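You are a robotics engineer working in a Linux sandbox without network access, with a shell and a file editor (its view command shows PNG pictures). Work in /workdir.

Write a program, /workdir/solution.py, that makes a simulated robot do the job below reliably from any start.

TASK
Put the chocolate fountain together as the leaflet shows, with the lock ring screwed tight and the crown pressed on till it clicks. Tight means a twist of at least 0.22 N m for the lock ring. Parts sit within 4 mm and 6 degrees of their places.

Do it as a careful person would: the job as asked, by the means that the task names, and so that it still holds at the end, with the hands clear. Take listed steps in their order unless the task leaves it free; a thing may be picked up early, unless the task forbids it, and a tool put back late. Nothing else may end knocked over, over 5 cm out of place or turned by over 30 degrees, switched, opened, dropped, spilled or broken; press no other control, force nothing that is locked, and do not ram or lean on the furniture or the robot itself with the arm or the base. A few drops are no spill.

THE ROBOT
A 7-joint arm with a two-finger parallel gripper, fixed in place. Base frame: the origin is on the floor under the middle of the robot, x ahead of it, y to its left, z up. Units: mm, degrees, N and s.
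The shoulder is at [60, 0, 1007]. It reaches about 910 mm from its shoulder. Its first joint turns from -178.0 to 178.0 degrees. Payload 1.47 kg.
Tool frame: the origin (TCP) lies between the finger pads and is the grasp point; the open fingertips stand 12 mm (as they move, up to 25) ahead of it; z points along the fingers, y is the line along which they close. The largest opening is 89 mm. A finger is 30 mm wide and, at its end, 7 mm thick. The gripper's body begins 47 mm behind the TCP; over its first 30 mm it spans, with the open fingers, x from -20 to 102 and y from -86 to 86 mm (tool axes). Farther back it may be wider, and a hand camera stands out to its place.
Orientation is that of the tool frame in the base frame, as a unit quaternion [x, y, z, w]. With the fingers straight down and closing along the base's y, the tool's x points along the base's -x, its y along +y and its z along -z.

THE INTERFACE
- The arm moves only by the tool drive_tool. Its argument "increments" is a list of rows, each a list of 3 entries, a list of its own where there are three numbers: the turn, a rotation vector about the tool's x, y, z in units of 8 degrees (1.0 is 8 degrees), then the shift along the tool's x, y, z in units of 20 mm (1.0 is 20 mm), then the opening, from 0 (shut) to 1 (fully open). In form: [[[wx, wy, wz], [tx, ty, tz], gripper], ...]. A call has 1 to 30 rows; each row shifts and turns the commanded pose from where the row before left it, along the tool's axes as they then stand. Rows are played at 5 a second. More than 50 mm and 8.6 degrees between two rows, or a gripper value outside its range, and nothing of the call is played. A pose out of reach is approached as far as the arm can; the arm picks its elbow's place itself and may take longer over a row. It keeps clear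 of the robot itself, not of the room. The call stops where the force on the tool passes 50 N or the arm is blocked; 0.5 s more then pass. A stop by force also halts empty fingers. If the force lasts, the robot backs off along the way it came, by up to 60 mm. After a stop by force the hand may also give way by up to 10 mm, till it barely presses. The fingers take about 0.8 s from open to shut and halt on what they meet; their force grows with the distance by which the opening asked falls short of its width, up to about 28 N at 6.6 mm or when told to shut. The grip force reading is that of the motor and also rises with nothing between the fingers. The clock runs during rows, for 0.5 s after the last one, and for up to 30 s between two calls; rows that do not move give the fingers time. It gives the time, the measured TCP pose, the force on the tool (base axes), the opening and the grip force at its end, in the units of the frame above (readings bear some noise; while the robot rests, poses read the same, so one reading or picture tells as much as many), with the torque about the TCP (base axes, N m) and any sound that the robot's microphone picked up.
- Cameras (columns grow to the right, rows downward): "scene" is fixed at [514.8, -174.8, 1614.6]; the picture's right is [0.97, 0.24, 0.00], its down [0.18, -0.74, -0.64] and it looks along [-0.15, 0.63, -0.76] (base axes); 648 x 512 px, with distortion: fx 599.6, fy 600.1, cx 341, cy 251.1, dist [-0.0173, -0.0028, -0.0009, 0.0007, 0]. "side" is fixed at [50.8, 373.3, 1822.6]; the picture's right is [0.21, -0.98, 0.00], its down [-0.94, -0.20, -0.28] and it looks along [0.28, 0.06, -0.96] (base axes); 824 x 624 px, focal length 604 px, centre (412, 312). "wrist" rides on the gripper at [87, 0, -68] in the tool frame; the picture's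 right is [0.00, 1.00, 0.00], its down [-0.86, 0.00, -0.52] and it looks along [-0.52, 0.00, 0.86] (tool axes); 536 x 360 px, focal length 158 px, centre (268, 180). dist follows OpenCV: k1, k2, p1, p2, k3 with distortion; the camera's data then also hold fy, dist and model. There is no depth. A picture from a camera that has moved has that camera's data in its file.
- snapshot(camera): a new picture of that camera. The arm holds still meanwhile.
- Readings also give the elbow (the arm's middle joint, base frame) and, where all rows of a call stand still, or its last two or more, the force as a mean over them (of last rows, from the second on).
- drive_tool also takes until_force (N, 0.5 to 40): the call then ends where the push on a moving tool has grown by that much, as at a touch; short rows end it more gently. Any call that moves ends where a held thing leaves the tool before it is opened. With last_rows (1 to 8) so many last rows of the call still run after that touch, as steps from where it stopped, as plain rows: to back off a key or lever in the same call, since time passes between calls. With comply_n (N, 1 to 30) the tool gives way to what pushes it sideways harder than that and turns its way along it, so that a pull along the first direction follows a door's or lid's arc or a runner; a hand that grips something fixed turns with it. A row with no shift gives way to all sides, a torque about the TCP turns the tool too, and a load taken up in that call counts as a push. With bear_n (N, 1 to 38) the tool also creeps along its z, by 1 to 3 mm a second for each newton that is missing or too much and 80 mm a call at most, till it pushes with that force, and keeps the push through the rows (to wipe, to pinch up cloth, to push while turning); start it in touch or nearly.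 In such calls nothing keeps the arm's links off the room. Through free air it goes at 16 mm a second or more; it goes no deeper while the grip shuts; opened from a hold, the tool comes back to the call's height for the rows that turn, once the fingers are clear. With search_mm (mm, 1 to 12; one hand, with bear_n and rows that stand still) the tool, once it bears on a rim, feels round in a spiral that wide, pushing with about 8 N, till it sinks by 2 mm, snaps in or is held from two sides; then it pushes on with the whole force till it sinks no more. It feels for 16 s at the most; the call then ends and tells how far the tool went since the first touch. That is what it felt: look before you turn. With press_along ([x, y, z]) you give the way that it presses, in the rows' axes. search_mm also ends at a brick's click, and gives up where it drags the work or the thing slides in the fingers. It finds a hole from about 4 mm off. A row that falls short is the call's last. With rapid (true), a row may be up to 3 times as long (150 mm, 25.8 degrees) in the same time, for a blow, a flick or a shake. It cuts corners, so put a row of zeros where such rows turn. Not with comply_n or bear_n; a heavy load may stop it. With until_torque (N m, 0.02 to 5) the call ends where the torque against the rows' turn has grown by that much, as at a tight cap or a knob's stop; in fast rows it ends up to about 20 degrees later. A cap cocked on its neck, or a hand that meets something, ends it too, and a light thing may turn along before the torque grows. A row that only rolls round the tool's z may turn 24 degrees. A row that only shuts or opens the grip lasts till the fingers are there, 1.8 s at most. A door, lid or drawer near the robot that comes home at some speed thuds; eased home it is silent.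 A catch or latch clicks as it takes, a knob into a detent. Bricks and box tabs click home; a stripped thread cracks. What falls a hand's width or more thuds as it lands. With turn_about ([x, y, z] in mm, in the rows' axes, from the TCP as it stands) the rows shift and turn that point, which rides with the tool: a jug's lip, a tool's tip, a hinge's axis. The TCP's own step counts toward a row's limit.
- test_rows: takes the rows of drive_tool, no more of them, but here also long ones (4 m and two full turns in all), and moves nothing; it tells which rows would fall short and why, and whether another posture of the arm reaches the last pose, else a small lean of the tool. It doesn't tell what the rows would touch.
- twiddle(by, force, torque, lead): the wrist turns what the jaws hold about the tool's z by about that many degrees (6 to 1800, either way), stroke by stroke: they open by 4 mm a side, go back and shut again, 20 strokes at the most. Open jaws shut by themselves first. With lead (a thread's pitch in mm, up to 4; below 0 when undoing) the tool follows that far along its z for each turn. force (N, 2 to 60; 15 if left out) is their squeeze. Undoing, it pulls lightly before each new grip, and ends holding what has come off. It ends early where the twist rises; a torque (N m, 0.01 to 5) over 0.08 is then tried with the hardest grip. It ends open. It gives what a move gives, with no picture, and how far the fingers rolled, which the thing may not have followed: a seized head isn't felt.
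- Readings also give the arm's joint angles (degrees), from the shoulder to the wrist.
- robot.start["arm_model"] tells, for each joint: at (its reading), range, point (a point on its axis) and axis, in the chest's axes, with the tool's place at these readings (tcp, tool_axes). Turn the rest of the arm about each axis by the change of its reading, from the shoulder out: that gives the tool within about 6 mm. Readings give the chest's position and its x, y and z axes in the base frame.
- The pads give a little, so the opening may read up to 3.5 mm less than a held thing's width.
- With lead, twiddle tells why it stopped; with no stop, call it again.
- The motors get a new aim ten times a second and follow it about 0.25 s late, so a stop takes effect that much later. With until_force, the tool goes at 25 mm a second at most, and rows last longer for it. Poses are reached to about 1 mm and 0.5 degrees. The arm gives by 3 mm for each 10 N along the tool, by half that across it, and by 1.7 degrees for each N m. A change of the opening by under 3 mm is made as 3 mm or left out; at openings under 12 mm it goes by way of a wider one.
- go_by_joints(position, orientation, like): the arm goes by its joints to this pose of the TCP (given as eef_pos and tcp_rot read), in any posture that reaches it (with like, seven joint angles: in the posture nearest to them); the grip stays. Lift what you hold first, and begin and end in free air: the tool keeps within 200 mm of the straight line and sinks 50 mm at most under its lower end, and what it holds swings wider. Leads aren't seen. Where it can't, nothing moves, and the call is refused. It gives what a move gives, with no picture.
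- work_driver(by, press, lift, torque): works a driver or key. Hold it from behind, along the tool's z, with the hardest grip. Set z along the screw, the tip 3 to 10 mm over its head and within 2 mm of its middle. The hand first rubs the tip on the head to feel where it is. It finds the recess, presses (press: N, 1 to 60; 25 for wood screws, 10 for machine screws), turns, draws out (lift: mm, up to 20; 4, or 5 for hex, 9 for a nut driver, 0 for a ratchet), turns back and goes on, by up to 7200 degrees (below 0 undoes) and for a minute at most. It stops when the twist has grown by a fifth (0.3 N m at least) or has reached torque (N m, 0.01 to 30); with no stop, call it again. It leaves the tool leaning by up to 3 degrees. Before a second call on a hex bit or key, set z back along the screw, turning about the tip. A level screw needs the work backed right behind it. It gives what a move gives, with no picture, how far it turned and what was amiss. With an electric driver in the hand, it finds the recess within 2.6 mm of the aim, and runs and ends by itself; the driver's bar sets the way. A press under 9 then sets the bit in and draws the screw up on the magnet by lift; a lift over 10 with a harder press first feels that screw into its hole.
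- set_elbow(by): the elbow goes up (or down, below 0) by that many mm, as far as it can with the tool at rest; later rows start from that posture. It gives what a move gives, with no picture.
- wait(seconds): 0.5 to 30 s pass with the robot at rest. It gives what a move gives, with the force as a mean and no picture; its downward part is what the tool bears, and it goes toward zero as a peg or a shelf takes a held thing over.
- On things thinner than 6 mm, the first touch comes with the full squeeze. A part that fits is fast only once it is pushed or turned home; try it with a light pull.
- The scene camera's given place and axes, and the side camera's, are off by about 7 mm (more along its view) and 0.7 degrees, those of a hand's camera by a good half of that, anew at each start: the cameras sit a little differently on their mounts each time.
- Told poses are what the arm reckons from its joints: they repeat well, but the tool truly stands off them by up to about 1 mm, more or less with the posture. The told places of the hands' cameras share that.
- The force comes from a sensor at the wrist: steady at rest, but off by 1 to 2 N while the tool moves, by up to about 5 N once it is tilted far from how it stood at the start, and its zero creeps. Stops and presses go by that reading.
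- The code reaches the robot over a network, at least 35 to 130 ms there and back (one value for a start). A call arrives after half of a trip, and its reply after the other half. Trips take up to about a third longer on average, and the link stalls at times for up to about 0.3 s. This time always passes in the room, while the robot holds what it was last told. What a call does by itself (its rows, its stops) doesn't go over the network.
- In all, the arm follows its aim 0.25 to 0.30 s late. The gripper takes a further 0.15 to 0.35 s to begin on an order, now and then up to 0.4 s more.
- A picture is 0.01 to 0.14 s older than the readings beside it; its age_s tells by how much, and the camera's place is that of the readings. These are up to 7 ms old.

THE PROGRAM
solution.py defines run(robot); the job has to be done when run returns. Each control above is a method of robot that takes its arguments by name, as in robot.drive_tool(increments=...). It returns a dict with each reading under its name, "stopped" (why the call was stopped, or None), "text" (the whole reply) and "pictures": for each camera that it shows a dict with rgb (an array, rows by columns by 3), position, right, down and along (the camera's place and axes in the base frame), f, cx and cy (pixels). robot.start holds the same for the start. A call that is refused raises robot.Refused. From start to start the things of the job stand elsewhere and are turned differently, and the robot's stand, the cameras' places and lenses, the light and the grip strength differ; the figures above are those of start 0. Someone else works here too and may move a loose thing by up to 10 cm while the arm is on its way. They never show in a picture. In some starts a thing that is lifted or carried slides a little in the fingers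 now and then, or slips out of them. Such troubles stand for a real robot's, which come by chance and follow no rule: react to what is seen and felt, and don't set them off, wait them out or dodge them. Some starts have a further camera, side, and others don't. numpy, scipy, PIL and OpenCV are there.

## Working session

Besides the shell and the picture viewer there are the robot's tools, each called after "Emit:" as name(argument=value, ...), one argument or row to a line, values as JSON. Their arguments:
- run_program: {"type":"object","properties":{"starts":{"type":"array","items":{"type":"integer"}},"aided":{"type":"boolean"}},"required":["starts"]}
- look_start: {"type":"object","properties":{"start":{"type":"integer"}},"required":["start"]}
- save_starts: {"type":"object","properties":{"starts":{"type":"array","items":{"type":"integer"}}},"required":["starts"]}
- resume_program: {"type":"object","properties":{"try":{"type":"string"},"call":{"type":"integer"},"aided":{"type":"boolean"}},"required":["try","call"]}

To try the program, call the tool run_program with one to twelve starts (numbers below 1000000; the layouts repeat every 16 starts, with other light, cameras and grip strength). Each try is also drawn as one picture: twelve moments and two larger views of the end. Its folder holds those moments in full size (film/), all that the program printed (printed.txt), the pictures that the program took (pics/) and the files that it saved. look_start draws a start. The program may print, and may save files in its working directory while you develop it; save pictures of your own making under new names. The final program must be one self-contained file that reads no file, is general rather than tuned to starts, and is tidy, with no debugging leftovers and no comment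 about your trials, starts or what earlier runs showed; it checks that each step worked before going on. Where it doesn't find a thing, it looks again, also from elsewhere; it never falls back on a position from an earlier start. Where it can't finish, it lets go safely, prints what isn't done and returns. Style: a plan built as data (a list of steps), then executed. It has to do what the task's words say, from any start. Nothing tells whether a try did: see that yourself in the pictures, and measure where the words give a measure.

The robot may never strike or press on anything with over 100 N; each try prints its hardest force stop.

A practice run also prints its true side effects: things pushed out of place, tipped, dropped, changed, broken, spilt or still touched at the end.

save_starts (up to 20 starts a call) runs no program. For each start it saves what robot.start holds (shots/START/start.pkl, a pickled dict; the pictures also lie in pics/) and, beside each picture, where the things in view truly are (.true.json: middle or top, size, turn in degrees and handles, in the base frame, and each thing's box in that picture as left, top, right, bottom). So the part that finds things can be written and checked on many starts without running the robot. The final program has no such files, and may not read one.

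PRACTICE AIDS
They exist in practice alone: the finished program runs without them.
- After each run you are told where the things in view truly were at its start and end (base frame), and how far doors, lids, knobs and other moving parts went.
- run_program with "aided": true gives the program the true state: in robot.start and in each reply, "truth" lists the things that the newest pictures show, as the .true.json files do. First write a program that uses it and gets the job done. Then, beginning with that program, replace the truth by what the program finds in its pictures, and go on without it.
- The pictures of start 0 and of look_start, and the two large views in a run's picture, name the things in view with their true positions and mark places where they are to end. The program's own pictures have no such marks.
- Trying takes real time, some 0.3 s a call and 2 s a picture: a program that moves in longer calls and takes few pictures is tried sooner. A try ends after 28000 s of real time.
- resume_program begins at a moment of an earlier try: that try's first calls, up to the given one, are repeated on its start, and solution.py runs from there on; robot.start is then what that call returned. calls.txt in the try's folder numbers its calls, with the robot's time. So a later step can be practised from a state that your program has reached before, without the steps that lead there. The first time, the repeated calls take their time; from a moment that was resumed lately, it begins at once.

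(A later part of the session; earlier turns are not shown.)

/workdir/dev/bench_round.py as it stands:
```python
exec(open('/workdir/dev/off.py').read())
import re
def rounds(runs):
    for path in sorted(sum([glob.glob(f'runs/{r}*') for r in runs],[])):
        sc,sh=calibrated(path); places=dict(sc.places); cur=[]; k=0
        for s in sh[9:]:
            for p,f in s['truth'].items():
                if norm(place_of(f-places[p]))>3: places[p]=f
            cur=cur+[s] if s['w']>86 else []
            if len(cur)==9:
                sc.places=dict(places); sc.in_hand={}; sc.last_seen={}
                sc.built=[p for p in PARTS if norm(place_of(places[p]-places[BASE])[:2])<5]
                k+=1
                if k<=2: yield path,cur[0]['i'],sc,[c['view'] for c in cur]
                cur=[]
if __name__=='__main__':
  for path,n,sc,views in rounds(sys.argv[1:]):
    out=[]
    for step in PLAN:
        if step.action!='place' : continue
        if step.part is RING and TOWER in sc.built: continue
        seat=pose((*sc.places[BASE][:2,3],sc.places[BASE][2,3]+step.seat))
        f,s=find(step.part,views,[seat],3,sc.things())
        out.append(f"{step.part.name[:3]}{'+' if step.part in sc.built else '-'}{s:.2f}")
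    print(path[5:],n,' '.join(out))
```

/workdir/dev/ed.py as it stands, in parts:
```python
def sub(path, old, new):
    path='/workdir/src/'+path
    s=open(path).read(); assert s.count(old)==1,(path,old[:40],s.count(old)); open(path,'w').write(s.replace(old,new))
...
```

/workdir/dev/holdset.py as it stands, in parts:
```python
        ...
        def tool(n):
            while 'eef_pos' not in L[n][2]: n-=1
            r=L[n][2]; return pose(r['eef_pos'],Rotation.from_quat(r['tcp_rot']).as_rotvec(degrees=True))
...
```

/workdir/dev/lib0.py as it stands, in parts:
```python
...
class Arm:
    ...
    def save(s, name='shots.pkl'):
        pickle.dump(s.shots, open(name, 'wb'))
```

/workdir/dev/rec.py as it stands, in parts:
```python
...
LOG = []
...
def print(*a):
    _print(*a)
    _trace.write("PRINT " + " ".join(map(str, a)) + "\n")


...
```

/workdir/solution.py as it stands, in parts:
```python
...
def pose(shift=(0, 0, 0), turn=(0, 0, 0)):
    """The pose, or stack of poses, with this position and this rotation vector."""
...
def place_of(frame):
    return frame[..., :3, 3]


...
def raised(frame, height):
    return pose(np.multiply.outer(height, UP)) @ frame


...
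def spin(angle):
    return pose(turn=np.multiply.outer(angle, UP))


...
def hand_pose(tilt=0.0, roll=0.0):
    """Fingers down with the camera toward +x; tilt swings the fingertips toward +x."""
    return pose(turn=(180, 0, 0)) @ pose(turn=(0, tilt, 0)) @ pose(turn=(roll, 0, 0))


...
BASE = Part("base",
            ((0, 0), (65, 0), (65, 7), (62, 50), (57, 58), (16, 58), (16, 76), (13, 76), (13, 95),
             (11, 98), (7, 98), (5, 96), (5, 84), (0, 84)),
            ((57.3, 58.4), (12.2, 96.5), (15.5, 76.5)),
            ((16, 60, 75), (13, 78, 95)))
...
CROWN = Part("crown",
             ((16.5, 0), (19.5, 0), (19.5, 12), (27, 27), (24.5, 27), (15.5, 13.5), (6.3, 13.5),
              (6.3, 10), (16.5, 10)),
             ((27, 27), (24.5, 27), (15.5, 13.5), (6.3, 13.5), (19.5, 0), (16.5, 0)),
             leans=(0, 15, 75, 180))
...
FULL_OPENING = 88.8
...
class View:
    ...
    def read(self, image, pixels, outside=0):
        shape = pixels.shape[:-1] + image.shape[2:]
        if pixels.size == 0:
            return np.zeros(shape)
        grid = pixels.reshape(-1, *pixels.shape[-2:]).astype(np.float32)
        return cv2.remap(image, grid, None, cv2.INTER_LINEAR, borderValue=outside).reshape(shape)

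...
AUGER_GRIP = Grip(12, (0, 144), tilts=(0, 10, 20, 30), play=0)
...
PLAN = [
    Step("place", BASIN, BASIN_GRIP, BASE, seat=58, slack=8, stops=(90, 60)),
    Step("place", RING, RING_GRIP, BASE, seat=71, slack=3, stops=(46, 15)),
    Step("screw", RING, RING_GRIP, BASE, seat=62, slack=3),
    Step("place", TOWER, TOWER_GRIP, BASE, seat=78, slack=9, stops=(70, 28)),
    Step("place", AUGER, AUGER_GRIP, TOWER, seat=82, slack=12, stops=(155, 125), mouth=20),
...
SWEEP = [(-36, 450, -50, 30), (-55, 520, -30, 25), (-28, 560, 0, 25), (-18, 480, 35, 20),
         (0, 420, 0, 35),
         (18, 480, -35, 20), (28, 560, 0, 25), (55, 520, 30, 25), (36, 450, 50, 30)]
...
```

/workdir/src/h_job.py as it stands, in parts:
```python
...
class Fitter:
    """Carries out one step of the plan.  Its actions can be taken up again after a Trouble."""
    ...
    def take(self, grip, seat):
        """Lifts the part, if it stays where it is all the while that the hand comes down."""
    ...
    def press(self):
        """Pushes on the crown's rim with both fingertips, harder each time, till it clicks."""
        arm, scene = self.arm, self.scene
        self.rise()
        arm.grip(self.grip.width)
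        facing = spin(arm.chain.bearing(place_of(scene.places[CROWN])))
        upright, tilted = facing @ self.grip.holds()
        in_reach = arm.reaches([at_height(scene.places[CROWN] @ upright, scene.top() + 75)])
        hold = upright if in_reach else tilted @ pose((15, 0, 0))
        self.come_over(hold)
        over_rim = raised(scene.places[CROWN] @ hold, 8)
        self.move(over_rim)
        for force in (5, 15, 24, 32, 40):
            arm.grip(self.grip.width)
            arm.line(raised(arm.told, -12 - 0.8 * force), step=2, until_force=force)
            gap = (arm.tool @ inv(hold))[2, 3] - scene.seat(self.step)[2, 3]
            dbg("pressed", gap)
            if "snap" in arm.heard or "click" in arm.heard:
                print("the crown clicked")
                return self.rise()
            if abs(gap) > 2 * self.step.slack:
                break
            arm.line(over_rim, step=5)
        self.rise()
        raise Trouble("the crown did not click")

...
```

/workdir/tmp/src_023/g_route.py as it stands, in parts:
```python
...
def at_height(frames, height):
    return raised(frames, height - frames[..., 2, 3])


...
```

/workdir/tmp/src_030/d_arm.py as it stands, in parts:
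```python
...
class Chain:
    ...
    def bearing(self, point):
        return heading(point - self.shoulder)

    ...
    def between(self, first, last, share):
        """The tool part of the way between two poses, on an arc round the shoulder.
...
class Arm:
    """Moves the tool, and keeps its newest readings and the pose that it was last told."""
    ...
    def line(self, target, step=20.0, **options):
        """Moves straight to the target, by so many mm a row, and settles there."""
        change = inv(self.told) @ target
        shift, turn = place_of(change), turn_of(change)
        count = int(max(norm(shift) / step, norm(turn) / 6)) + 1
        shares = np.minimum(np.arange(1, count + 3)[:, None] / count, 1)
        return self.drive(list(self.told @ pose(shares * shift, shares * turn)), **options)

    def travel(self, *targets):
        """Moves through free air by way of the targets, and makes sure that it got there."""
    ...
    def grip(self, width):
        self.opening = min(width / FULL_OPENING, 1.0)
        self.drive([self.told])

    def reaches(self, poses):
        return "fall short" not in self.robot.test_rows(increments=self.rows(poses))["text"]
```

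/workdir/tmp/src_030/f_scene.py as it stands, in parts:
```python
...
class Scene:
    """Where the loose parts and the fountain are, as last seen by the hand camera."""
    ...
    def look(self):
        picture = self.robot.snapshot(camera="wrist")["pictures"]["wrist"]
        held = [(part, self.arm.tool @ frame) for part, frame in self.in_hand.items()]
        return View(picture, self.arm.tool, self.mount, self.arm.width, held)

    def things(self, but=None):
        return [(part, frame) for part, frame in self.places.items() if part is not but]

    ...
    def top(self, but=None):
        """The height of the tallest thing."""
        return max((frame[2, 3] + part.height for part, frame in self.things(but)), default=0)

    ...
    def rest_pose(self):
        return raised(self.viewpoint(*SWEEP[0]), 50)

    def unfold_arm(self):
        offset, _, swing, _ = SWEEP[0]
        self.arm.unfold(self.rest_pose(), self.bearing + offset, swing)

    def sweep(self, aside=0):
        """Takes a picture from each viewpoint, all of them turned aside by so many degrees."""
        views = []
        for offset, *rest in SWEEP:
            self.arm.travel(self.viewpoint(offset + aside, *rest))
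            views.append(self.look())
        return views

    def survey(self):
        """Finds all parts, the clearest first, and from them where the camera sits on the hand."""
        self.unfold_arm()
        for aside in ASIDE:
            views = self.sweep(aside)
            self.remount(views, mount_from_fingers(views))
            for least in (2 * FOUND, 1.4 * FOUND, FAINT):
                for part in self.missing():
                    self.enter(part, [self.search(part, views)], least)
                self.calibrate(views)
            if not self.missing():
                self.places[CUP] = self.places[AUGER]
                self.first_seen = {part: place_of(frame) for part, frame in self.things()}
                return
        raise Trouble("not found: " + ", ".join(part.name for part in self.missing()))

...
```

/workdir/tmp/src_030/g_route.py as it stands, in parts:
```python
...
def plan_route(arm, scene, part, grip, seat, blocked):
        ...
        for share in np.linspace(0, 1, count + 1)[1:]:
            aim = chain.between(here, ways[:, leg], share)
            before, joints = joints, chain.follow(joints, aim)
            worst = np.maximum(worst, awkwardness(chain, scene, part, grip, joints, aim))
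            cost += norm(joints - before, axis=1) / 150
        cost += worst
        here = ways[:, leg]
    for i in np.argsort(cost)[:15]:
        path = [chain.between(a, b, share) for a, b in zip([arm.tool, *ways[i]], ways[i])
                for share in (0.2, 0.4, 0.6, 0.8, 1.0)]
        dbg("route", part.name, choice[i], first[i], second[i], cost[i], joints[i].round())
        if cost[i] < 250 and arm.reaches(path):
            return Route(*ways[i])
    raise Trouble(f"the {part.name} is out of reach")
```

View /workdir/tmp/v1.png

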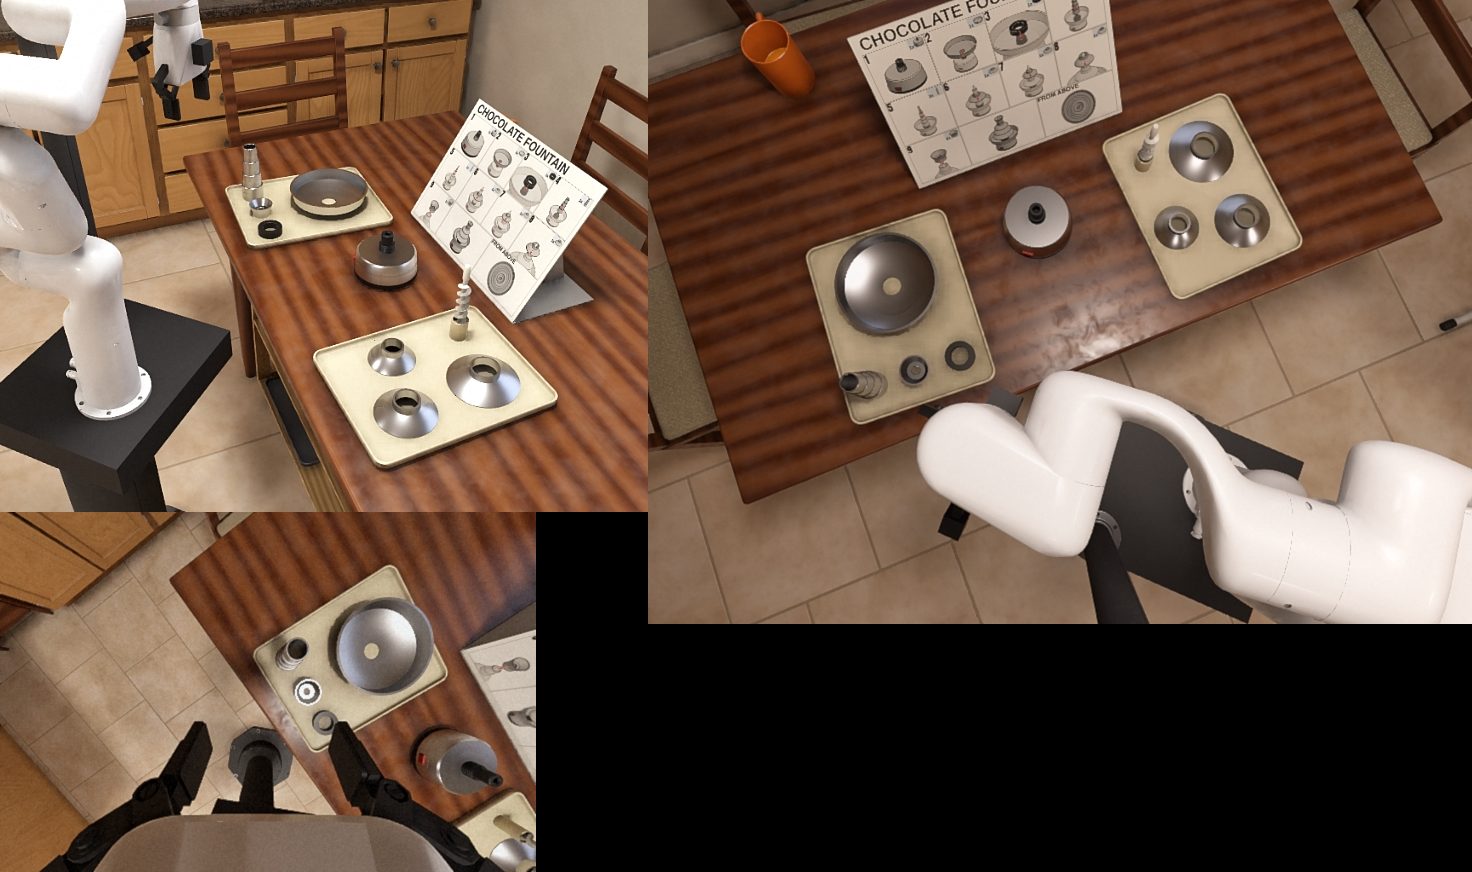

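```bash
cd /workdir && python3 - <<'EOF'
from PIL import Image
d='runs/030_start40015/pics/'
ns=[199,207,209,211,213,215,217,219,224]
W=Image.new('RGB',(536*3,360*3))
for i,n in enumerate(ns): W.paste(Image.open(d+'%03d_wrist.png'%n),(i%3*536,i//3*360))
W.save('tmp/v1.png')
EOF
ls dev runs | tr '\n' ' ' | cut -c1-2500
```

```text
dev: aug.py bench_again.py bench_cup.py bench_hold.py bench_near.py bench_round.py bench_stock.py bench_survey.py cal.py ed.py edges.py geo.py holdset.py kin_test.py lib0.py marg.py margins.py off.py press.py rec.py replay.py slides.py sum.py tight.py  runs: 002_start0 003_start1 004_start0 004_start11 004_start12 004_start14 004_start15 004_start2 004_start3 004_start4 004_start5 004_start7 005_start9 006_start9 007_start9 008_start9 009_start9 010_start9 011_start9 012_start9 013_start9 014_start9 015_start9 016_start0 016_start1 016_start2 016_start3 016_start4 016_start5 016_start6 016_start7 017_start10 017_start11 017_start12 017_start13 017_start14 017_start15 017_start4 017_start6 017_start8 018_start10 018_start12 018_start13 018_start8 019_start10 019_start12 019_start8 020_start1 020_start12 020_start4 020_start8 021_start10 021_start12 021_start8 022_start10 022_start12 022_start3 023_start12 023_start3 023_start5 024_start14 024_start5 024_start7 024_start9 025_start1000 025_start1001 025_start1002 025_start1003 025_start1004 025_start1005 025_start1006 025_start1007 026_start2000 026_start2001 026_start2002 026_start2003 026_start2004 026_start2005 026_start2006 026_start2007 026_start2012 026_start2013 026_start2014 026_start2015 027_start2000 027_start2002 027_start2003 028_start30000 028_start30001 028_start30002 028_start30003 028_start30004 028_start30005 028_start30006 028_start30007 029_start2002 029_start2006 029_start30000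 030_start40008 030_start40009 030_start40010 030_start40011 030_start40012 030_start40013 030_start40014 030_start40015 030_start40016 030_start40017 030_start40018 030_start40019 031_start40013 
```

View /workdir/tmp/v1.png

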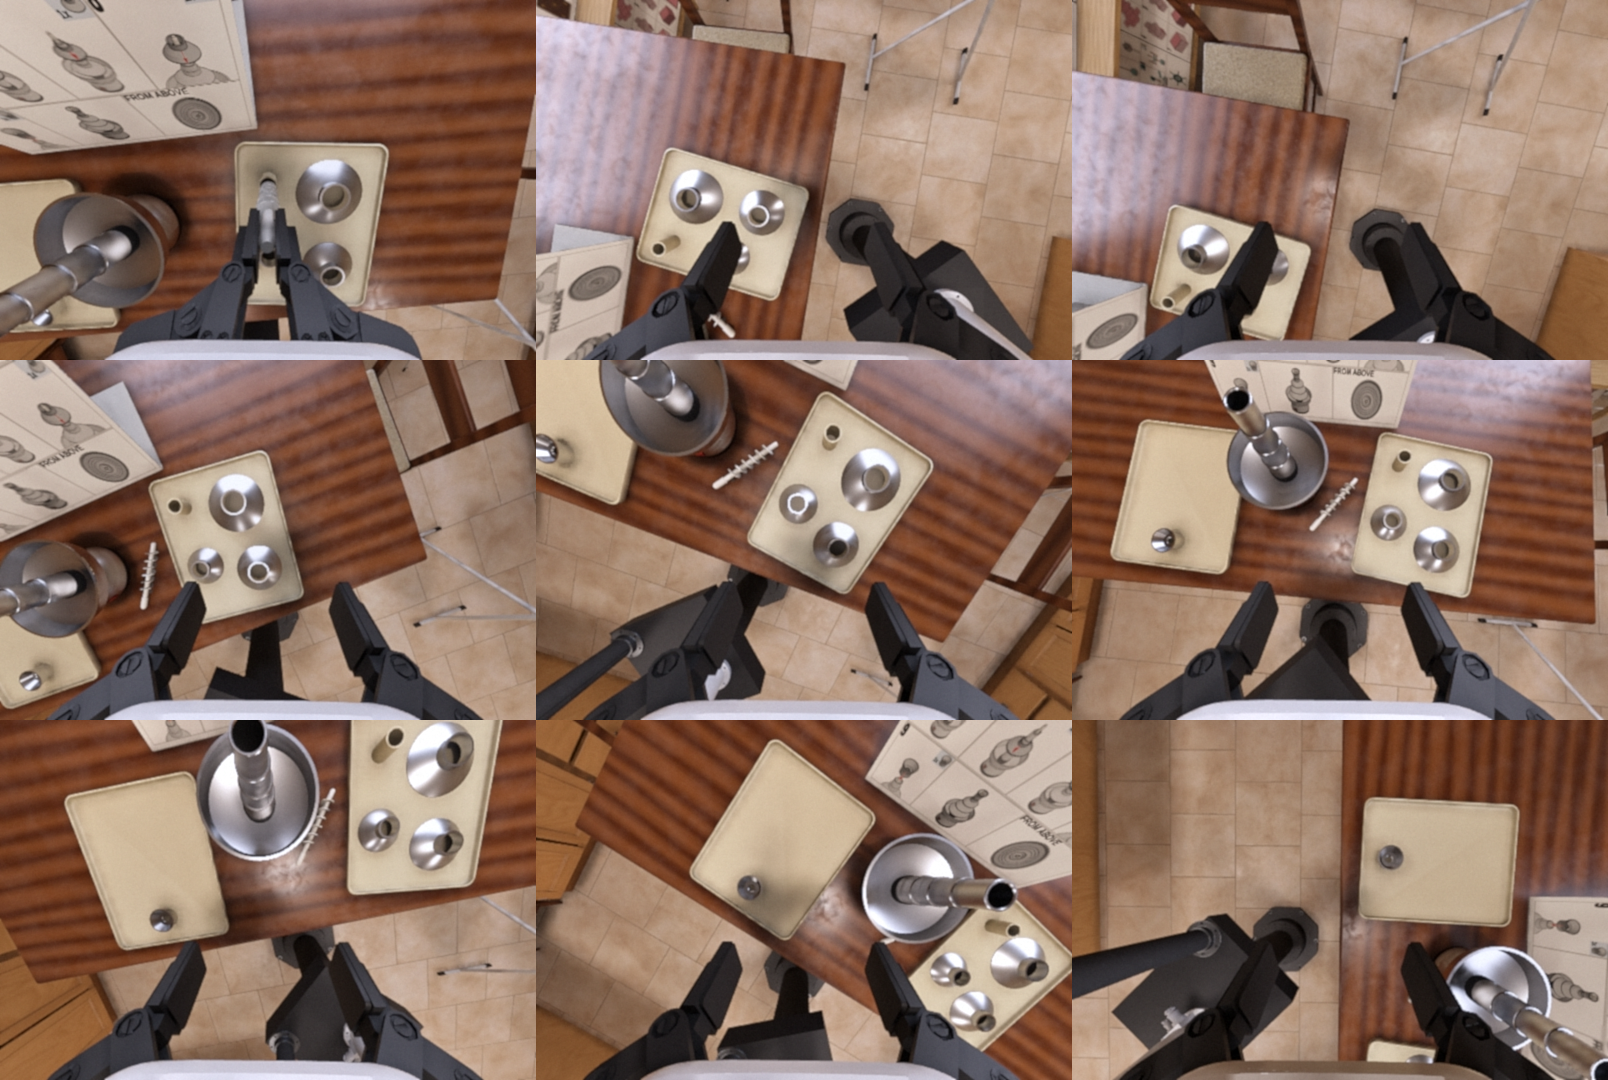

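```bash
cd /workdir && grep -l "left the tool" runs/*/trace.txt | while read f; do echo $f; awk '/STEP/{s=$0} /^#.*left the tool/{print s; print substr(p,1,150); print substr($0,1,200)} /^#.*drive/{p=$0}' $f; done; sed -n 1,60p dev/bench_stock.py; cat dev/lib0.py | head -60
```

```text
runs/012_start9/trace.txt

#86 drive n1  t198.0 p[377.6, 465.7, 854.9] F[0.1, 0.0, 0.6] T[0.07, 0.0, 0.0] w52.4 g27.1 
#87 drive n30 {'until_torque': 0.15} t203.2 p[376.6, 466.2, 858.8] F[0.4, -7.8, 4.7] T[-0.29, -0.04, -0.01] w27.2 g7.6 stopped in row 24: the held thing left the tool; the commanded pose is now the me
runs/015_start9/trace.txt

#21 drive n3  t541.6 p[378.0, 468.7, 1007.1] F[-4.0, -7.2, 35.8] T[-0.43, 0.53, -0.02] w44.0 g9.8 
#22 drive n3  t543.7 p[378.6, 469.7, 1008.3] F[0.5, -0.6, 3.1] T[0.04, 0.19, -0.01] w39.6 g0.1 stopped in row 2: the held thing left the tool; the commanded pose is now the measured one
runs/016_start1/trace.txt
   > STEP place the basin
#29 drive n7 {'until_force': 6} t72.6 p[559.3, 305.5, 853.1] F[-0.4, 0.2, -2.2] T[-0.14, -0.16, -0.02] w4.0 g26.0 
#31 drive n6  t74.2 p[559.3, 305.3, 986.8] F[-0.2, -0.1, -0.3] T[0.01, -0.03, 0.0] w0.0 g22.7 stopped in row 5: the held thing left the tool; the commanded pose is now the measured one
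   > STEP place the small tier
#252 drive n7 {'until_force': 6} t497.5 p[404.9, -125.5, 853.5] F[-1.7, 0.5, -1.0] T[0.01, -0.24, -0.18] w40.0 g27.5 
#254 drive n9  t499.1 p[404.9, -125.7, 963.7] F[-1.5, 0.4, -0.4] T[0.0, -0.2, -0.16] w0.0 g18.8 stopped in row 4: the held thing left the tool; the commanded pose is now the measured one
runs/016_start5/trace.txt
   > STEP place the small tier
#264 drive n7 {'until_force': 6} t641.2 p[544.9, 201.3, 854.4] F[0.5, 1.2, -0.9] T[-0.07, 0.08, 0.12] w39.6 g27.9 
#266 drive n9  t642.7 p[544.5, 201.1, 994.8] F[0.4, 1.5, 0.2] T[-0.16, 0.06, 0.14] w0.0 g20.8 heard: thud | stopped in row 5: the held thing left the tool; the commanded pose is now the measured one
runs/017_start12/trace.txt
   > STEP place the large tier
#165 drive n1  t351.6 p[523.2, -392.1, 805.9] F[-1.1, 0.0, 0.4] T[-0.06, -0.07, -0.1] w51.7 g27.5 
#166 drive n7 {'until_force': 6} t353.6 p[522.7, -392.5, 845.3] F[-1.1, 0.3, -0.1] T[-0.01, -0.09, -0.11] w40.9 g0.3 stopped in row 5: the held thing left the tool; the commanded pose is now the measu
runs/017_start15/trace.txt
   > STEP place the tower
#130 drive n1  t266.8 p[24.8, 676.0, 892.8] F[-0.6, -0.1, 0.4] T[0.01, -0.01, 0.01] w31.2 g27.9 
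#131 drive n7 {'until_force': 6} t269.0 p[25.1, 675.6, 933.2] F[0.1, 0.3, 0.1] T[-0.03, 0.0, 0.02] w0.0 g18.8 stopped in row 5: the held thing left the tool; the commanded pose is now the measured one
runs/017_start4/trace.txt
   > STEP place the large tier
#165 drive n7 {'until_force': 6} t333.1 p[681.3, 327.0, 850.3] F[-0.2, 0.1, -0.8] T[0.01, -0.01, -0.03] w51.9 g27.7 
#167 drive n9  t335.5 p[682.5, 326.4, 1062.3] F[0.1, -0.1, -0.2] T[0.06, 0.0, 0.0] w33.1 g1.5 heard: thud | stopped in row 9: the held thing left the tool; the commanded pose is now the measured one
   > STEP place the medium tier
#223 drive n7 {'until_force': 6} t439.0 p[590.0, 206.4, 852.7] F[0.0, 0.1, -0.9] T[0.05, 0.02, -0.01] w46.0 g27.5 
#225 drive n9  t440.4 p[590.0, 207.1, 963.7] F[-0.3, 0.1, -0.4] T[0.03, -0.01, -0.03] w26.1 g1.3 stopped in row 4: the held thing left the tool; the commanded pose is now the measured one
runs/017_start6/trace.txt
   > STEP place the small tier
#220 drive n7 {'until_force': 6} t443.7 p[592.6, 160.3, 853.6] F[2.2, 1.3, 1.1] T[-0.01, 0.34, -0.24] w40.2 g27.9 
#222 drive n9  t446.2 p[593.0, 161.3, 1065.4] F[2.1, 1.2, 1.4] T[0.0, 0.33, -0.23] w28.9 g1.0 heard: thud | stopped in row 9: the held thing left the tool; the commanded pose is now the measured one
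runs/018_start8/trace.txt
   > STEP place the tower
#188 drive n1  t391.9 p[99.5, 535.8, 892.9] F[-0.3, -0.1, 0.0] T[-0.04, 0.05, 0.01] w32.1 g28.3 
#189 drive n7 {'until_force': 6} t394.1 p[99.8, 536.3, 937.2] F[0.1, 0.2, -0.5] T[-0.03, 0.02, 0.0] w0.0 g21.8 stopped in row 5: the held thing left the tool; the commanded pose is now the measured on
   > STEP place the auger
#280 drive n7 {'until_force': 6} t561.2 p[631.5, 270.9, 964.2] F[0.0, 0.1, -0.3] T[-0.02, 0.0, -0.01] w12.0 g27.7 
#282 drive n8  t562.8 p[631.4, 271.7, 1088.7] F[-0.2, -0.5, -0.8] T[0.1, -0.05, 0.0] w0.0 g23.1 stopped in row 5: the held thing left the tool; the commanded pose is now the measured one
   > STEP place the medium tier
#399 drive n1  t780.7 p[597.6, 53.9, 808.5] F[0.7, -0.4, -0.2] T[0.04, 0.08, 0.07] w45.6 g28.1 
#400 drive n7 {'until_force': 6} t782.4 p[597.2, 53.8, 839.8] F[0.1, 0.3, -0.2] T[0.01, 0.03, 0.01] w34.9 g0.2 stopped in row 4: the held thing left the tool; the commanded pose is now the measured on
runs/019_start12/trace.txt
   > STEP place the tower
#153 drive n1  t346.2 p[325.5, 348.6, 894.9] F[-0.3, 0.2, 0.2] T[-0.02, 0.03, 0.01] w31.7 g27.4 
#154 drive n7 {'until_force': 6} t348.4 p[325.7, 348.3, 936.3] F[-0.2, 0.3, -0.2] T[-0.04, -0.02, 0.01] w0.0 g22.6 stopped in row 5: the held thing left the tool; the commanded pose is now the measure
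runs/019_start8/trace.txt
   > STEP place the tower
#153 drive n1  t335.6 p[88.7, 536.2, 893.1] F[0.5, 0.3, -0.2] T[-0.03, 0.08, 0.01] w32.1 g28.1 
#154 drive n7 {'until_force': 6} t338.3 p[88.6, 536.3, 938.9] F[0.4, -0.2, -0.4] T[0.03, 0.05, 0.0] w0.0 g21.7 stopped in row 7: the held thing left the tool; the commanded pose is now the measured on
runs/020_start1/trace.txt
   > STEP place the lock ring
#189 drive n6  t382.6 p[385.6, 349.3, 970.9] F[-0.4, 0.1, -0.6] T[-0.02, -0.08, 0.0] w52.0 g27.5 
#190 drive n11  t383.9 p[439.9, 234.8, 971.5] F[-0.3, 0.2, -0.2] T[-0.04, -0.06, 0.0] w34.4 g1.7 heard: thud | stopped in row 5: the held thing left the tool; the commanded pose is now the measured on
runs/020_start12/trace.txt
   > STEP place the auger
#361 drive n9  t735.8 p[490.0, -66.0, 1145.1] F[-0.1, -0.2, -0.7] T[0.02, -0.02, 0.01] w11.5 g27.6 
#362 drive n9  t737.9 p[551.1, -270.3, 1145.5] F[-0.2, 0.0, -0.5] T[-0.01, -0.02, 0.01] w0.0 g22.7 heard: thud, thud | stopped in row 9: the held thing left the tool; the commanded pose is now the mea
runs/020_start4/trace.txt
   > STEP place the tower
#230 drive n1  t464.9 p[83.3, 673.6, 892.1] F[-0.3, 0.2, -0.1] T[-0.01, -0.03, 0.0] w32.0 g28.2 
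#231 drive n7 {'until_force': 6} t467.1 p[83.8, 673.6, 936.6] F[0.0, 0.4, 0.0] T[-0.04, -0.01, -0.02] w0.0 g22.8 stopped in row 5: the held thing left the tool; the commanded pose is now the measured 
   > STEP place the auger
#423 drive n8  t798.6 p[606.8, 423.1, 1143.9] F[0.1, 0.4, -0.3] T[-0.03, 0.01, -0.02] w11.7 g27.9 
#424 drive n12  t801.2 p[606.8, 424.0, 963.1] F[0.1, 0.1, 0.1] T[0.01, 0.01, -0.01] w0.0 g20.7 stopped in row 12: the held thing left the tool; the commanded pose is now the measured one
   > STEP place the medium tier
#669 drive n7 {'until_force': 6} t1237.6 p[590.0, 206.4, 853.9] F[0.3, 0.0, -0.6] T[0.02, 0.04, 0.02] w46.0 g27.6 
#671 drive n9  t1239.8 p[589.7, 206.7, 1065.1] F[0.2, 0.1, -0.3] T[0.02, 0.03, 0.02] w30.0 g1.3 heard: thud | stopped in row 8: the held thing left the tool; the commanded pose is now the measured one
   > STEP place the small tier
#749 drive n9  t1390.2 p[523.1, 315.8, 1065.5] F[0.1, 0.3, -0.3] T[-0.03, 0.01, 0.0] w40.2 g28.1 
#750 drive n13  t1391.5 p[523.3, 316.1, 985.7] F[0.4, -0.1, 0.1] T[0.02, 0.05, 0.02] w19.5 g2.4 heard: thud | stopped in row 5: the held thing left the tool; the commanded pose is now the measured one
   > STEP place the small tier
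#786 drive n1  t1464.8 p[543.3, 316.3, 809.0] F[0.1, -0.1, 0.1] T[-0.02, 0.01, 0.01] w39.8 g27.6 
#787 drive n7 {'until_force': 6} t1466.2 p[542.4, 315.9, 832.2] F[0.1, 0.0, -0.1] T[0.02, 0.01, 0.01] w0.0 g21.7 stopped in row 3: the held thing left the tool; the commanded pose is now the measured 
   > STEP place the small tier
#817 drive n7 {'until_force': 6} t1525.7 p[543.8, 316.5, 854.3] F[0.2, -0.1, -0.4] T[0.01, 0.01, 0.0] w39.4 g27.6 
#819 drive n9  t1527.5 p[543.5, 316.7, 1040.0] F[-0.2, 0.0, 0.5] T[-0.02, -0.02, -0.01] w0.0 g22.3 heard: thud | stopped in row 7: the held thing left the tool; the commanded pose is now the measured 
runs/020_start8/trace.txt
   > STEP place the lock ring
#164 drive n8  t338.0 p[397.4, 343.4, 969.5] F[0.5, 0.3, -0.5] T[-0.05, 0.08, 0.0] w51.9 g26.7 
#165 drive n16 {'until_force': 6} t339.4 p[397.7, 343.2, 946.5] F[0.7, 0.0, 0.0] T[-0.01, 0.1, 0.01] w38.8 g1.1 stopped in row 5: the held thing left the tool; the commanded pose is now the measured o
   > STEP place the medium tier
#621 drive n13  t1219.4 p[597.9, 54.2, 1064.7] F[0.4, 0.2, -1.2] T[0.05, 0.05, 0.05] w45.6 g27.3 
#622 drive n13  t1221.8 p[597.8, 54.7, 888.3] F[0.3, 0.4, -1.0] T[0.04, 0.04, 0.03] w31.6 g1.4 heard: thud | stopped in row 10: the held thing left the tool; the commanded pose is now the measured one
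runs/022_start12/trace.txt
   > STEP place the medium tier
#249 drive n7 {'until_force': 6} t519.0 p[369.6, -397.2, 854.6] F[-0.7, -0.1, -0.8] T[0.03, -0.09, -0.01] w46.1 g27.8 
#251 drive n9  t520.9 p[370.1, -397.2, 1039.3] F[-0.7, -0.2, 0.1] T[0.02, -0.06, 0.0] w35.3 g0.1 heard: thud | stopped in row 7: the held thing left the tool; the commanded pose is now the measured on
runs/023_start12/trace.txt
   > STEP place the tower
#142 drive n1  t324.3 p[327.0, 349.4, 894.0] F[-0.5, 0.1, 0.1] T[-0.01, 0.02, 0.01] w31.7 g28.0 
#143 drive n7 {'until_force': 6} t326.5 p[327.1, 349.6, 938.0] F[-0.2, -0.1, -0.1] T[0.01, -0.01, 0.01] w0.0 g21.7 stopped in row 5: the held thing left the tool; the commanded pose is now the measure
   > STEP place the large tier
#294 drive n7 {'until_force': 6} t640.5 p[522.7, -391.8, 851.1] F[-1.0, 0.0, -0.5] T[-0.01, -0.03, -0.07] w51.7 g27.8 
#296 drive n9  t642.9 p[522.5, -391.2, 1062.4] F[-1.0, 0.2, 0.1] T[-0.02, -0.05, -0.09] w40.9 g0.1 heard: thud | stopped in row 9: the held thing left the tool; the commanded pose is now the measured 
   > STEP place the medium tier
#352 drive n7 {'until_force': 6} t753.0 p[369.7, -397.1, 854.6] F[-0.8, 0.3, -0.7] T[-0.02, -0.08, -0.06] w46.1 g28.0 
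#354 drive n9  t755.1 p[370.5, -397.3, 1046.3] F[-0.8, 0.0, -0.4] T[0.01, -0.1, -0.04] w11.2 g2.5 heard: thud | stopped in row 7: the held thing left the tool; the commanded pose is now the measured o
runs/025_start1004/trace.txt
   > STEP place the medium tier
#193 drive n1  t406.6 p[370.1, -397.7, 807.7] F[0.8, -0.1, 0.5] T[0.01, 0.14, 0.02] w45.9 g27.6 
#194 drive n7 {'until_force': 6} t408.6 p[370.1, -397.0, 846.6] F[0.4, 0.0, 0.2] T[0.02, 0.05, 0.02] w32.0 g1.5 stopped in row 5: the held thing left the tool; the commanded pose is now the measured o
runs/025_start1007/trace.txt
   > STEP place the small tier
#223 drive n7 {'until_force': 6} t443.8 p[485.1, 322.3, 854.2] F[0.1, -0.3, -0.6] T[0.06, 0.04, 0.0] w39.6 g27.4 
#225 drive n9  t445.1 p[484.3, 323.0, 941.4] F[0.4, 0.0, -0.4] T[0.03, 0.09, 0.04] w4.5 g2.3 stopped in row 3: the held thing left the tool; the commanded pose is now the measured one
runs/026_start2000/trace.txt
   > STEP press the crown
#266 drive n18 {'until_force': 24} t522.3 p[485.9, 525.1, 998.6] F[-0.4, 0.0, 17.3] T[0.08, 0.0, -0.03] w42.4 g8.7 
#267 drive n5  t523.5 p[485.1, 523.7, 1034.3] F[-0.1, -0.1, 0.0] T[0.0, 0.0, 0.01] w40.7 g0.1 stopped in row 4: the held thing left the tool; the commanded pose is now the measured one
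runs/026_start2007/trace.txt
   > STEP place the medium tier
#223 drive n7 {'until_force': 6} t471.9 p[563.7, 1.6, 853.5] F[0.1, 0.4, -0.3] T[-0.05, 0.01, 0.03] w45.1 g28.3 
#225 drive n9  t473.8 p[563.3, 1.4, 1023.6] F[-0.2, 0.8, 0.0] T[-0.07, -0.04, 0.0] w9.6 g1.9 heard: thud | stopped in row 6: the held thing left the tool; the commanded pose is now the measured one
exec(open('/workdir/dev/bench_round.py').read().split("if __name__")[0].replace("k<=2","k<=9"))
for path,n,sc,views in rounds(sys.argv[1:]):
    st=pickle.load(open(path+'/log.pkl','rb'))[0][2]
    sc.arm=type('A',(),dict(chain=Chain(st)))
    ov=st['pictures']['scene']; sc.bearing=sc.arm.chain.bearing(ov['position']+(755-ov['position'][2])/ov['along'][2]*ov['along'])
    cup=truth_of(st).get(AUGER)
    if cup is not None: sc.places[CUP]=cup
    out=[]
    for part in eval(os.environ["P"]):
        if part in sc.built: continue
        true=sc.places[part]; sc.lose(part)
        a=sc.search_near(part,views,150); b=sc.search(part,views)
        e=lambda m: norm((part.middle(m[0])-part.middle(true))[:2])
        best=max([a,b],key=lambda m:m[1])
        out.append(f"{part.name[:3]} {a[1]:.2f}/{e(a):.0f} {b[1]:.2f}/{e(b):.0f}"+(" BAD" if e(best)>6 or best[1]<FOUND else ""))
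        sc.places[part]=true
    print(path[5:],n,' | '.join(out),flush=True)
import numpy as np, pickle
from scipy.spatial.transform import Rotation as Rot

def frame(phi, tilt=0.0):
    """tool x (camera side) at azimuth phi; tilt>0 raises the camera side"""
    c, s = np.cos(np.radians(phi)), np.sin(np.radians(phi))
    R = np.array([[c, s, 0], [s, -c, 0], [0, 0, -1.0]])
    return R @ Rot.from_euler('y', -tilt, degrees=True).as_matrix()

def tip(w):
    y = 35.465 - (88.8 - w) / 2
    return 12 + np.sqrt(55**2 - y * y) - 42.04

class Arm:
    def __init__(s, robot):
        s.r = robot; s.take(robot.start); s.g = min(1, robot.start['width'] / 88.8); s.shots = []
    def take(s, o):
        s.o = o; s.p = np.array(o['eef_pos']); s.R = Rot.from_quat(o['tcp_rot']).as_matrix(); return o
    def rows(s, p, R, step=40, ang=8):
        rv = Rot.from_matrix(s.R.T @ R).as_rotvec(degrees=True)
        n = int(max(1, np.ceil(np.linalg.norm(p - s.p) / step), np.ceil(np.linalg.norm(rv) / ang)))
        out = []; Rc = s.R
        for i in range(n):
            out.append([(rv / n / 8).tolist(), (Rc.T @ (p - s.p) / n / 20).tolist(), s.g])
            Rc = Rc @ Rot.from_rotvec(rv / n, degrees=True).as_matrix()
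        return out
    def move(s, p, R=None, step=40, ang=8, say=False, **k):
        p = np.array(p, float); R = s.R if R is None else R
        rows = s.rows(p, R, step, ang)
        for i in range(0, len(rows), 30):
            o = s.take(s.r.drive_tool(increments=rows[i:i + 30], **k))
            if o['stopped']: break
        print('move', p.round(1), 'err', (s.p - p).round(1), Rot.from_matrix(s.R.T @ R).as_rotvec(degrees=True).round(2), 'F', o['ft_force'], o['wrist_torque'], 'w', o['width'], o['stopped'], o['joint angles'], o['t'])
        if say: print(o['text'])
        return o
    def grip(s, w, n=1):
        s.g = min(1, w / 88.8)
        o = s.take(s.r.drive_tool(increments=[[[0,0,0],[0,0,0],s.g]] * n))
        print('grip', w, '->', o['width'], o['grasp_force'], o['eef_pos'], o['ft_force'], o['wrist_torque'], o['t'])
        return o
    def snap(s, cam='wrist', tag=''):
        o = s.r.snapshot(camera=cam)
        s.shots.append(dict(tag=tag, cam=cam, pic=o['pictures'][cam], p=s.p, R=s.R, w=s.o['width'], truth=o.get('truth')))
        return o
    def save(s, name='shots.pkl'):
        pickle.dump(s.shots, open(name, 'wb'))
```

```bash
cd /workdir && cat dev/ed.py; cat > tmp/e.py <<'EOF'
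exec(open('dev/ed.py').read())
sub('src/d_arm.py','''    def reaches(self, poses):
        return''','''    def reaches(self, *targets):
        """Whether the arm could travel by way of the targets."""
        poses = [self.chain.between(first, last, share) for first, last in zip([self.told, *targets], targets)
                 for share in (0.2, 0.4, 0.6, 0.8, 1.0)]
        return''')
sub('src/g_route.py','''        path = [chain.between(a, b, share) for a, b in zip([arm.tool, *ways[i]], ways[i])
                for share in (0.2, 0.4, 0.6, 0.8, 1.0)]
''','')
sub('src/g_route.py','arm.reaches(path)','arm.reaches(*ways[i])')
sub('src/h_job.py','arm.reaches([at_height(scene.places[CROWN] @ upright, scene.top() + 75)])','arm.reaches(at_height(scene.places[CROWN] @ upright, scene.top() + 75))')
sub('src/f_scene.py','''        """Takes a picture from each viewpoint, all of them turned aside by so many degrees."""
        views = []
        for offset, *rest in SWEEP:
            self.arm.travel(self.viewpoint(offset + aside, *rest))
            views.append(self.look())
''','''        """Takes a picture from each viewpoint in reach, all of them turned aside by so many degrees."""
        views = []
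        for offset, *rest in SWEEP:
            viewpoint = self.viewpoint(offset + aside, *rest)
            if self.arm.reaches(viewpoint):
                self.arm.travel(viewpoint)
                views.append(self.look())
''')
sub('src/f_scene.py','''                self.first_seen = {part: place_of(frame) for part, frame in self.things()}
''','''                self.first_seen = {part: place_of(frame) for part, frame in self.things()}
                self.bearing = self.arm.chain.bearing(self.first_seen[BASE])
''')
EOF
python3 tmp/e.py; diff -r src tmp/src_030 | grep -c '^[<>]'
cat > tmp/s2.py <<'EOF'


def run(robot):
    import pickle
    arm = Arm(robot); scene = Scene(robot, arm); scene.survey()
    f = Fitter(arm, scene, PLAN[4])
    rng = np.random.default_rng(int(abs(arm.tool[0, 3]) * 100))
    out = []
    f.take(AUGER_GRIP, raised(scene.places[BASE], 82))
    a = rng.uniform(0, 6.28)
    arm.line(pose((13 * np.cos(a), 13 * np.sin(a), 0)) @ at_height(arm.told, rng.uniform(1020, 1130)))
    arm.grip(FULL_OPENING)
    scene.in_hand.clear()
    arm.travel(scene.rest_pose()); scene.unfold_arm()
    views = scene.sweep()
    truth = [t for n, k, r in LOG[-30:] for t in r.get("truth", []) if t["name"] == "auger"]
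    print(truth[-1:])
    close = []
    if truth:
        c = np.array(truth[-1]["centre"])
        for sw in (-40, 40):
            p = pose((c[0], c[1], 880)) @ spin(arm.chain.bearing(c) + sw) @ hand_pose(20) @ pose((-30, 0, 0))
            if norm((c - place_of(scene.places[BASE]))[:2]) > 130 and arm.reaches(raised(p, 100), p):
                arm.travel(raised(p, 100), p); close.append(scene.look()); arm.travel(raised(p, 100))
    pack = lambda v: (dict(rgb=v.rgb, f=v.focal, cx=v.centre[0] + .5, cy=v.centre[1] + .5), v.tool, v.mount)
    pickle.dump(dict(views=[pack(v) for v in views], close=[pack(v) for v in close], truth=truth[-1:], table=scene.table,
                     places={p.name: fr for p, fr in scene.things()}, start=robot.start, joints=arm.joints), open("aug.pkl", "wb"))
EOF
cat src/[a-z]_*.py tmp/s2.py dev/rec.py > solution.py; python3 -m py_compile solution.py
```

```text
def sub(path, old, new):
    path='/workdir/src/'+path
    s=open(path).read(); assert s.count(old)==1,(path,old[:40],s.count(old)); open(path,'w').write(s.replace(old,new))
def between(path, a, b, new):
    path='/workdir/src/'+path
    s=open(path).read(); i=s.index(a); j=s.index(b,i) if b else len(s); open(path,'w').write(s[:i]+new+s[j:])
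0Traceback (most recent call last):
  File "/workdir/tmp/e.py", line 2, in <module>
    sub('src/d_arm.py','''    def reaches(self, poses):
    ~~~^^^^^^^^^^^^^^^^^^^^^^^^^^^^^^^^^^^^^^^^^^^^^^^^
            return''','''    def reaches(self, *targets):
            ^^^^^^^^^^^^^^^^^^^^^^^^^^^^^^^^^^^^^^^^^^^^^
    ...<2 lines>...
                     for share in (0.2, 0.4, 0.6, 0.8, 1.0)]
                     ^^^^^^^^^^^^^^^^^^^^^^^^^^^^^^^^^^^^^^^
            return''')
            ^^^^^^^^^^
  File "<string>", line 3, in sub
FileNotFoundError: [Errno 2] No such file or directory: '/workdir/src/src/d_arm.py'
```

```bash
cd /workdir && sed -i "s#'src/#'#" tmp/e.py && python3 tmp/e.py; diff -r src tmp/src_030 | grep -c '^[<>]'; cat src/[a-z]_*.py tmp/s2.py dev/rec.py > solution.py; python3 -m py_compile solution.py
```

```text
20
```

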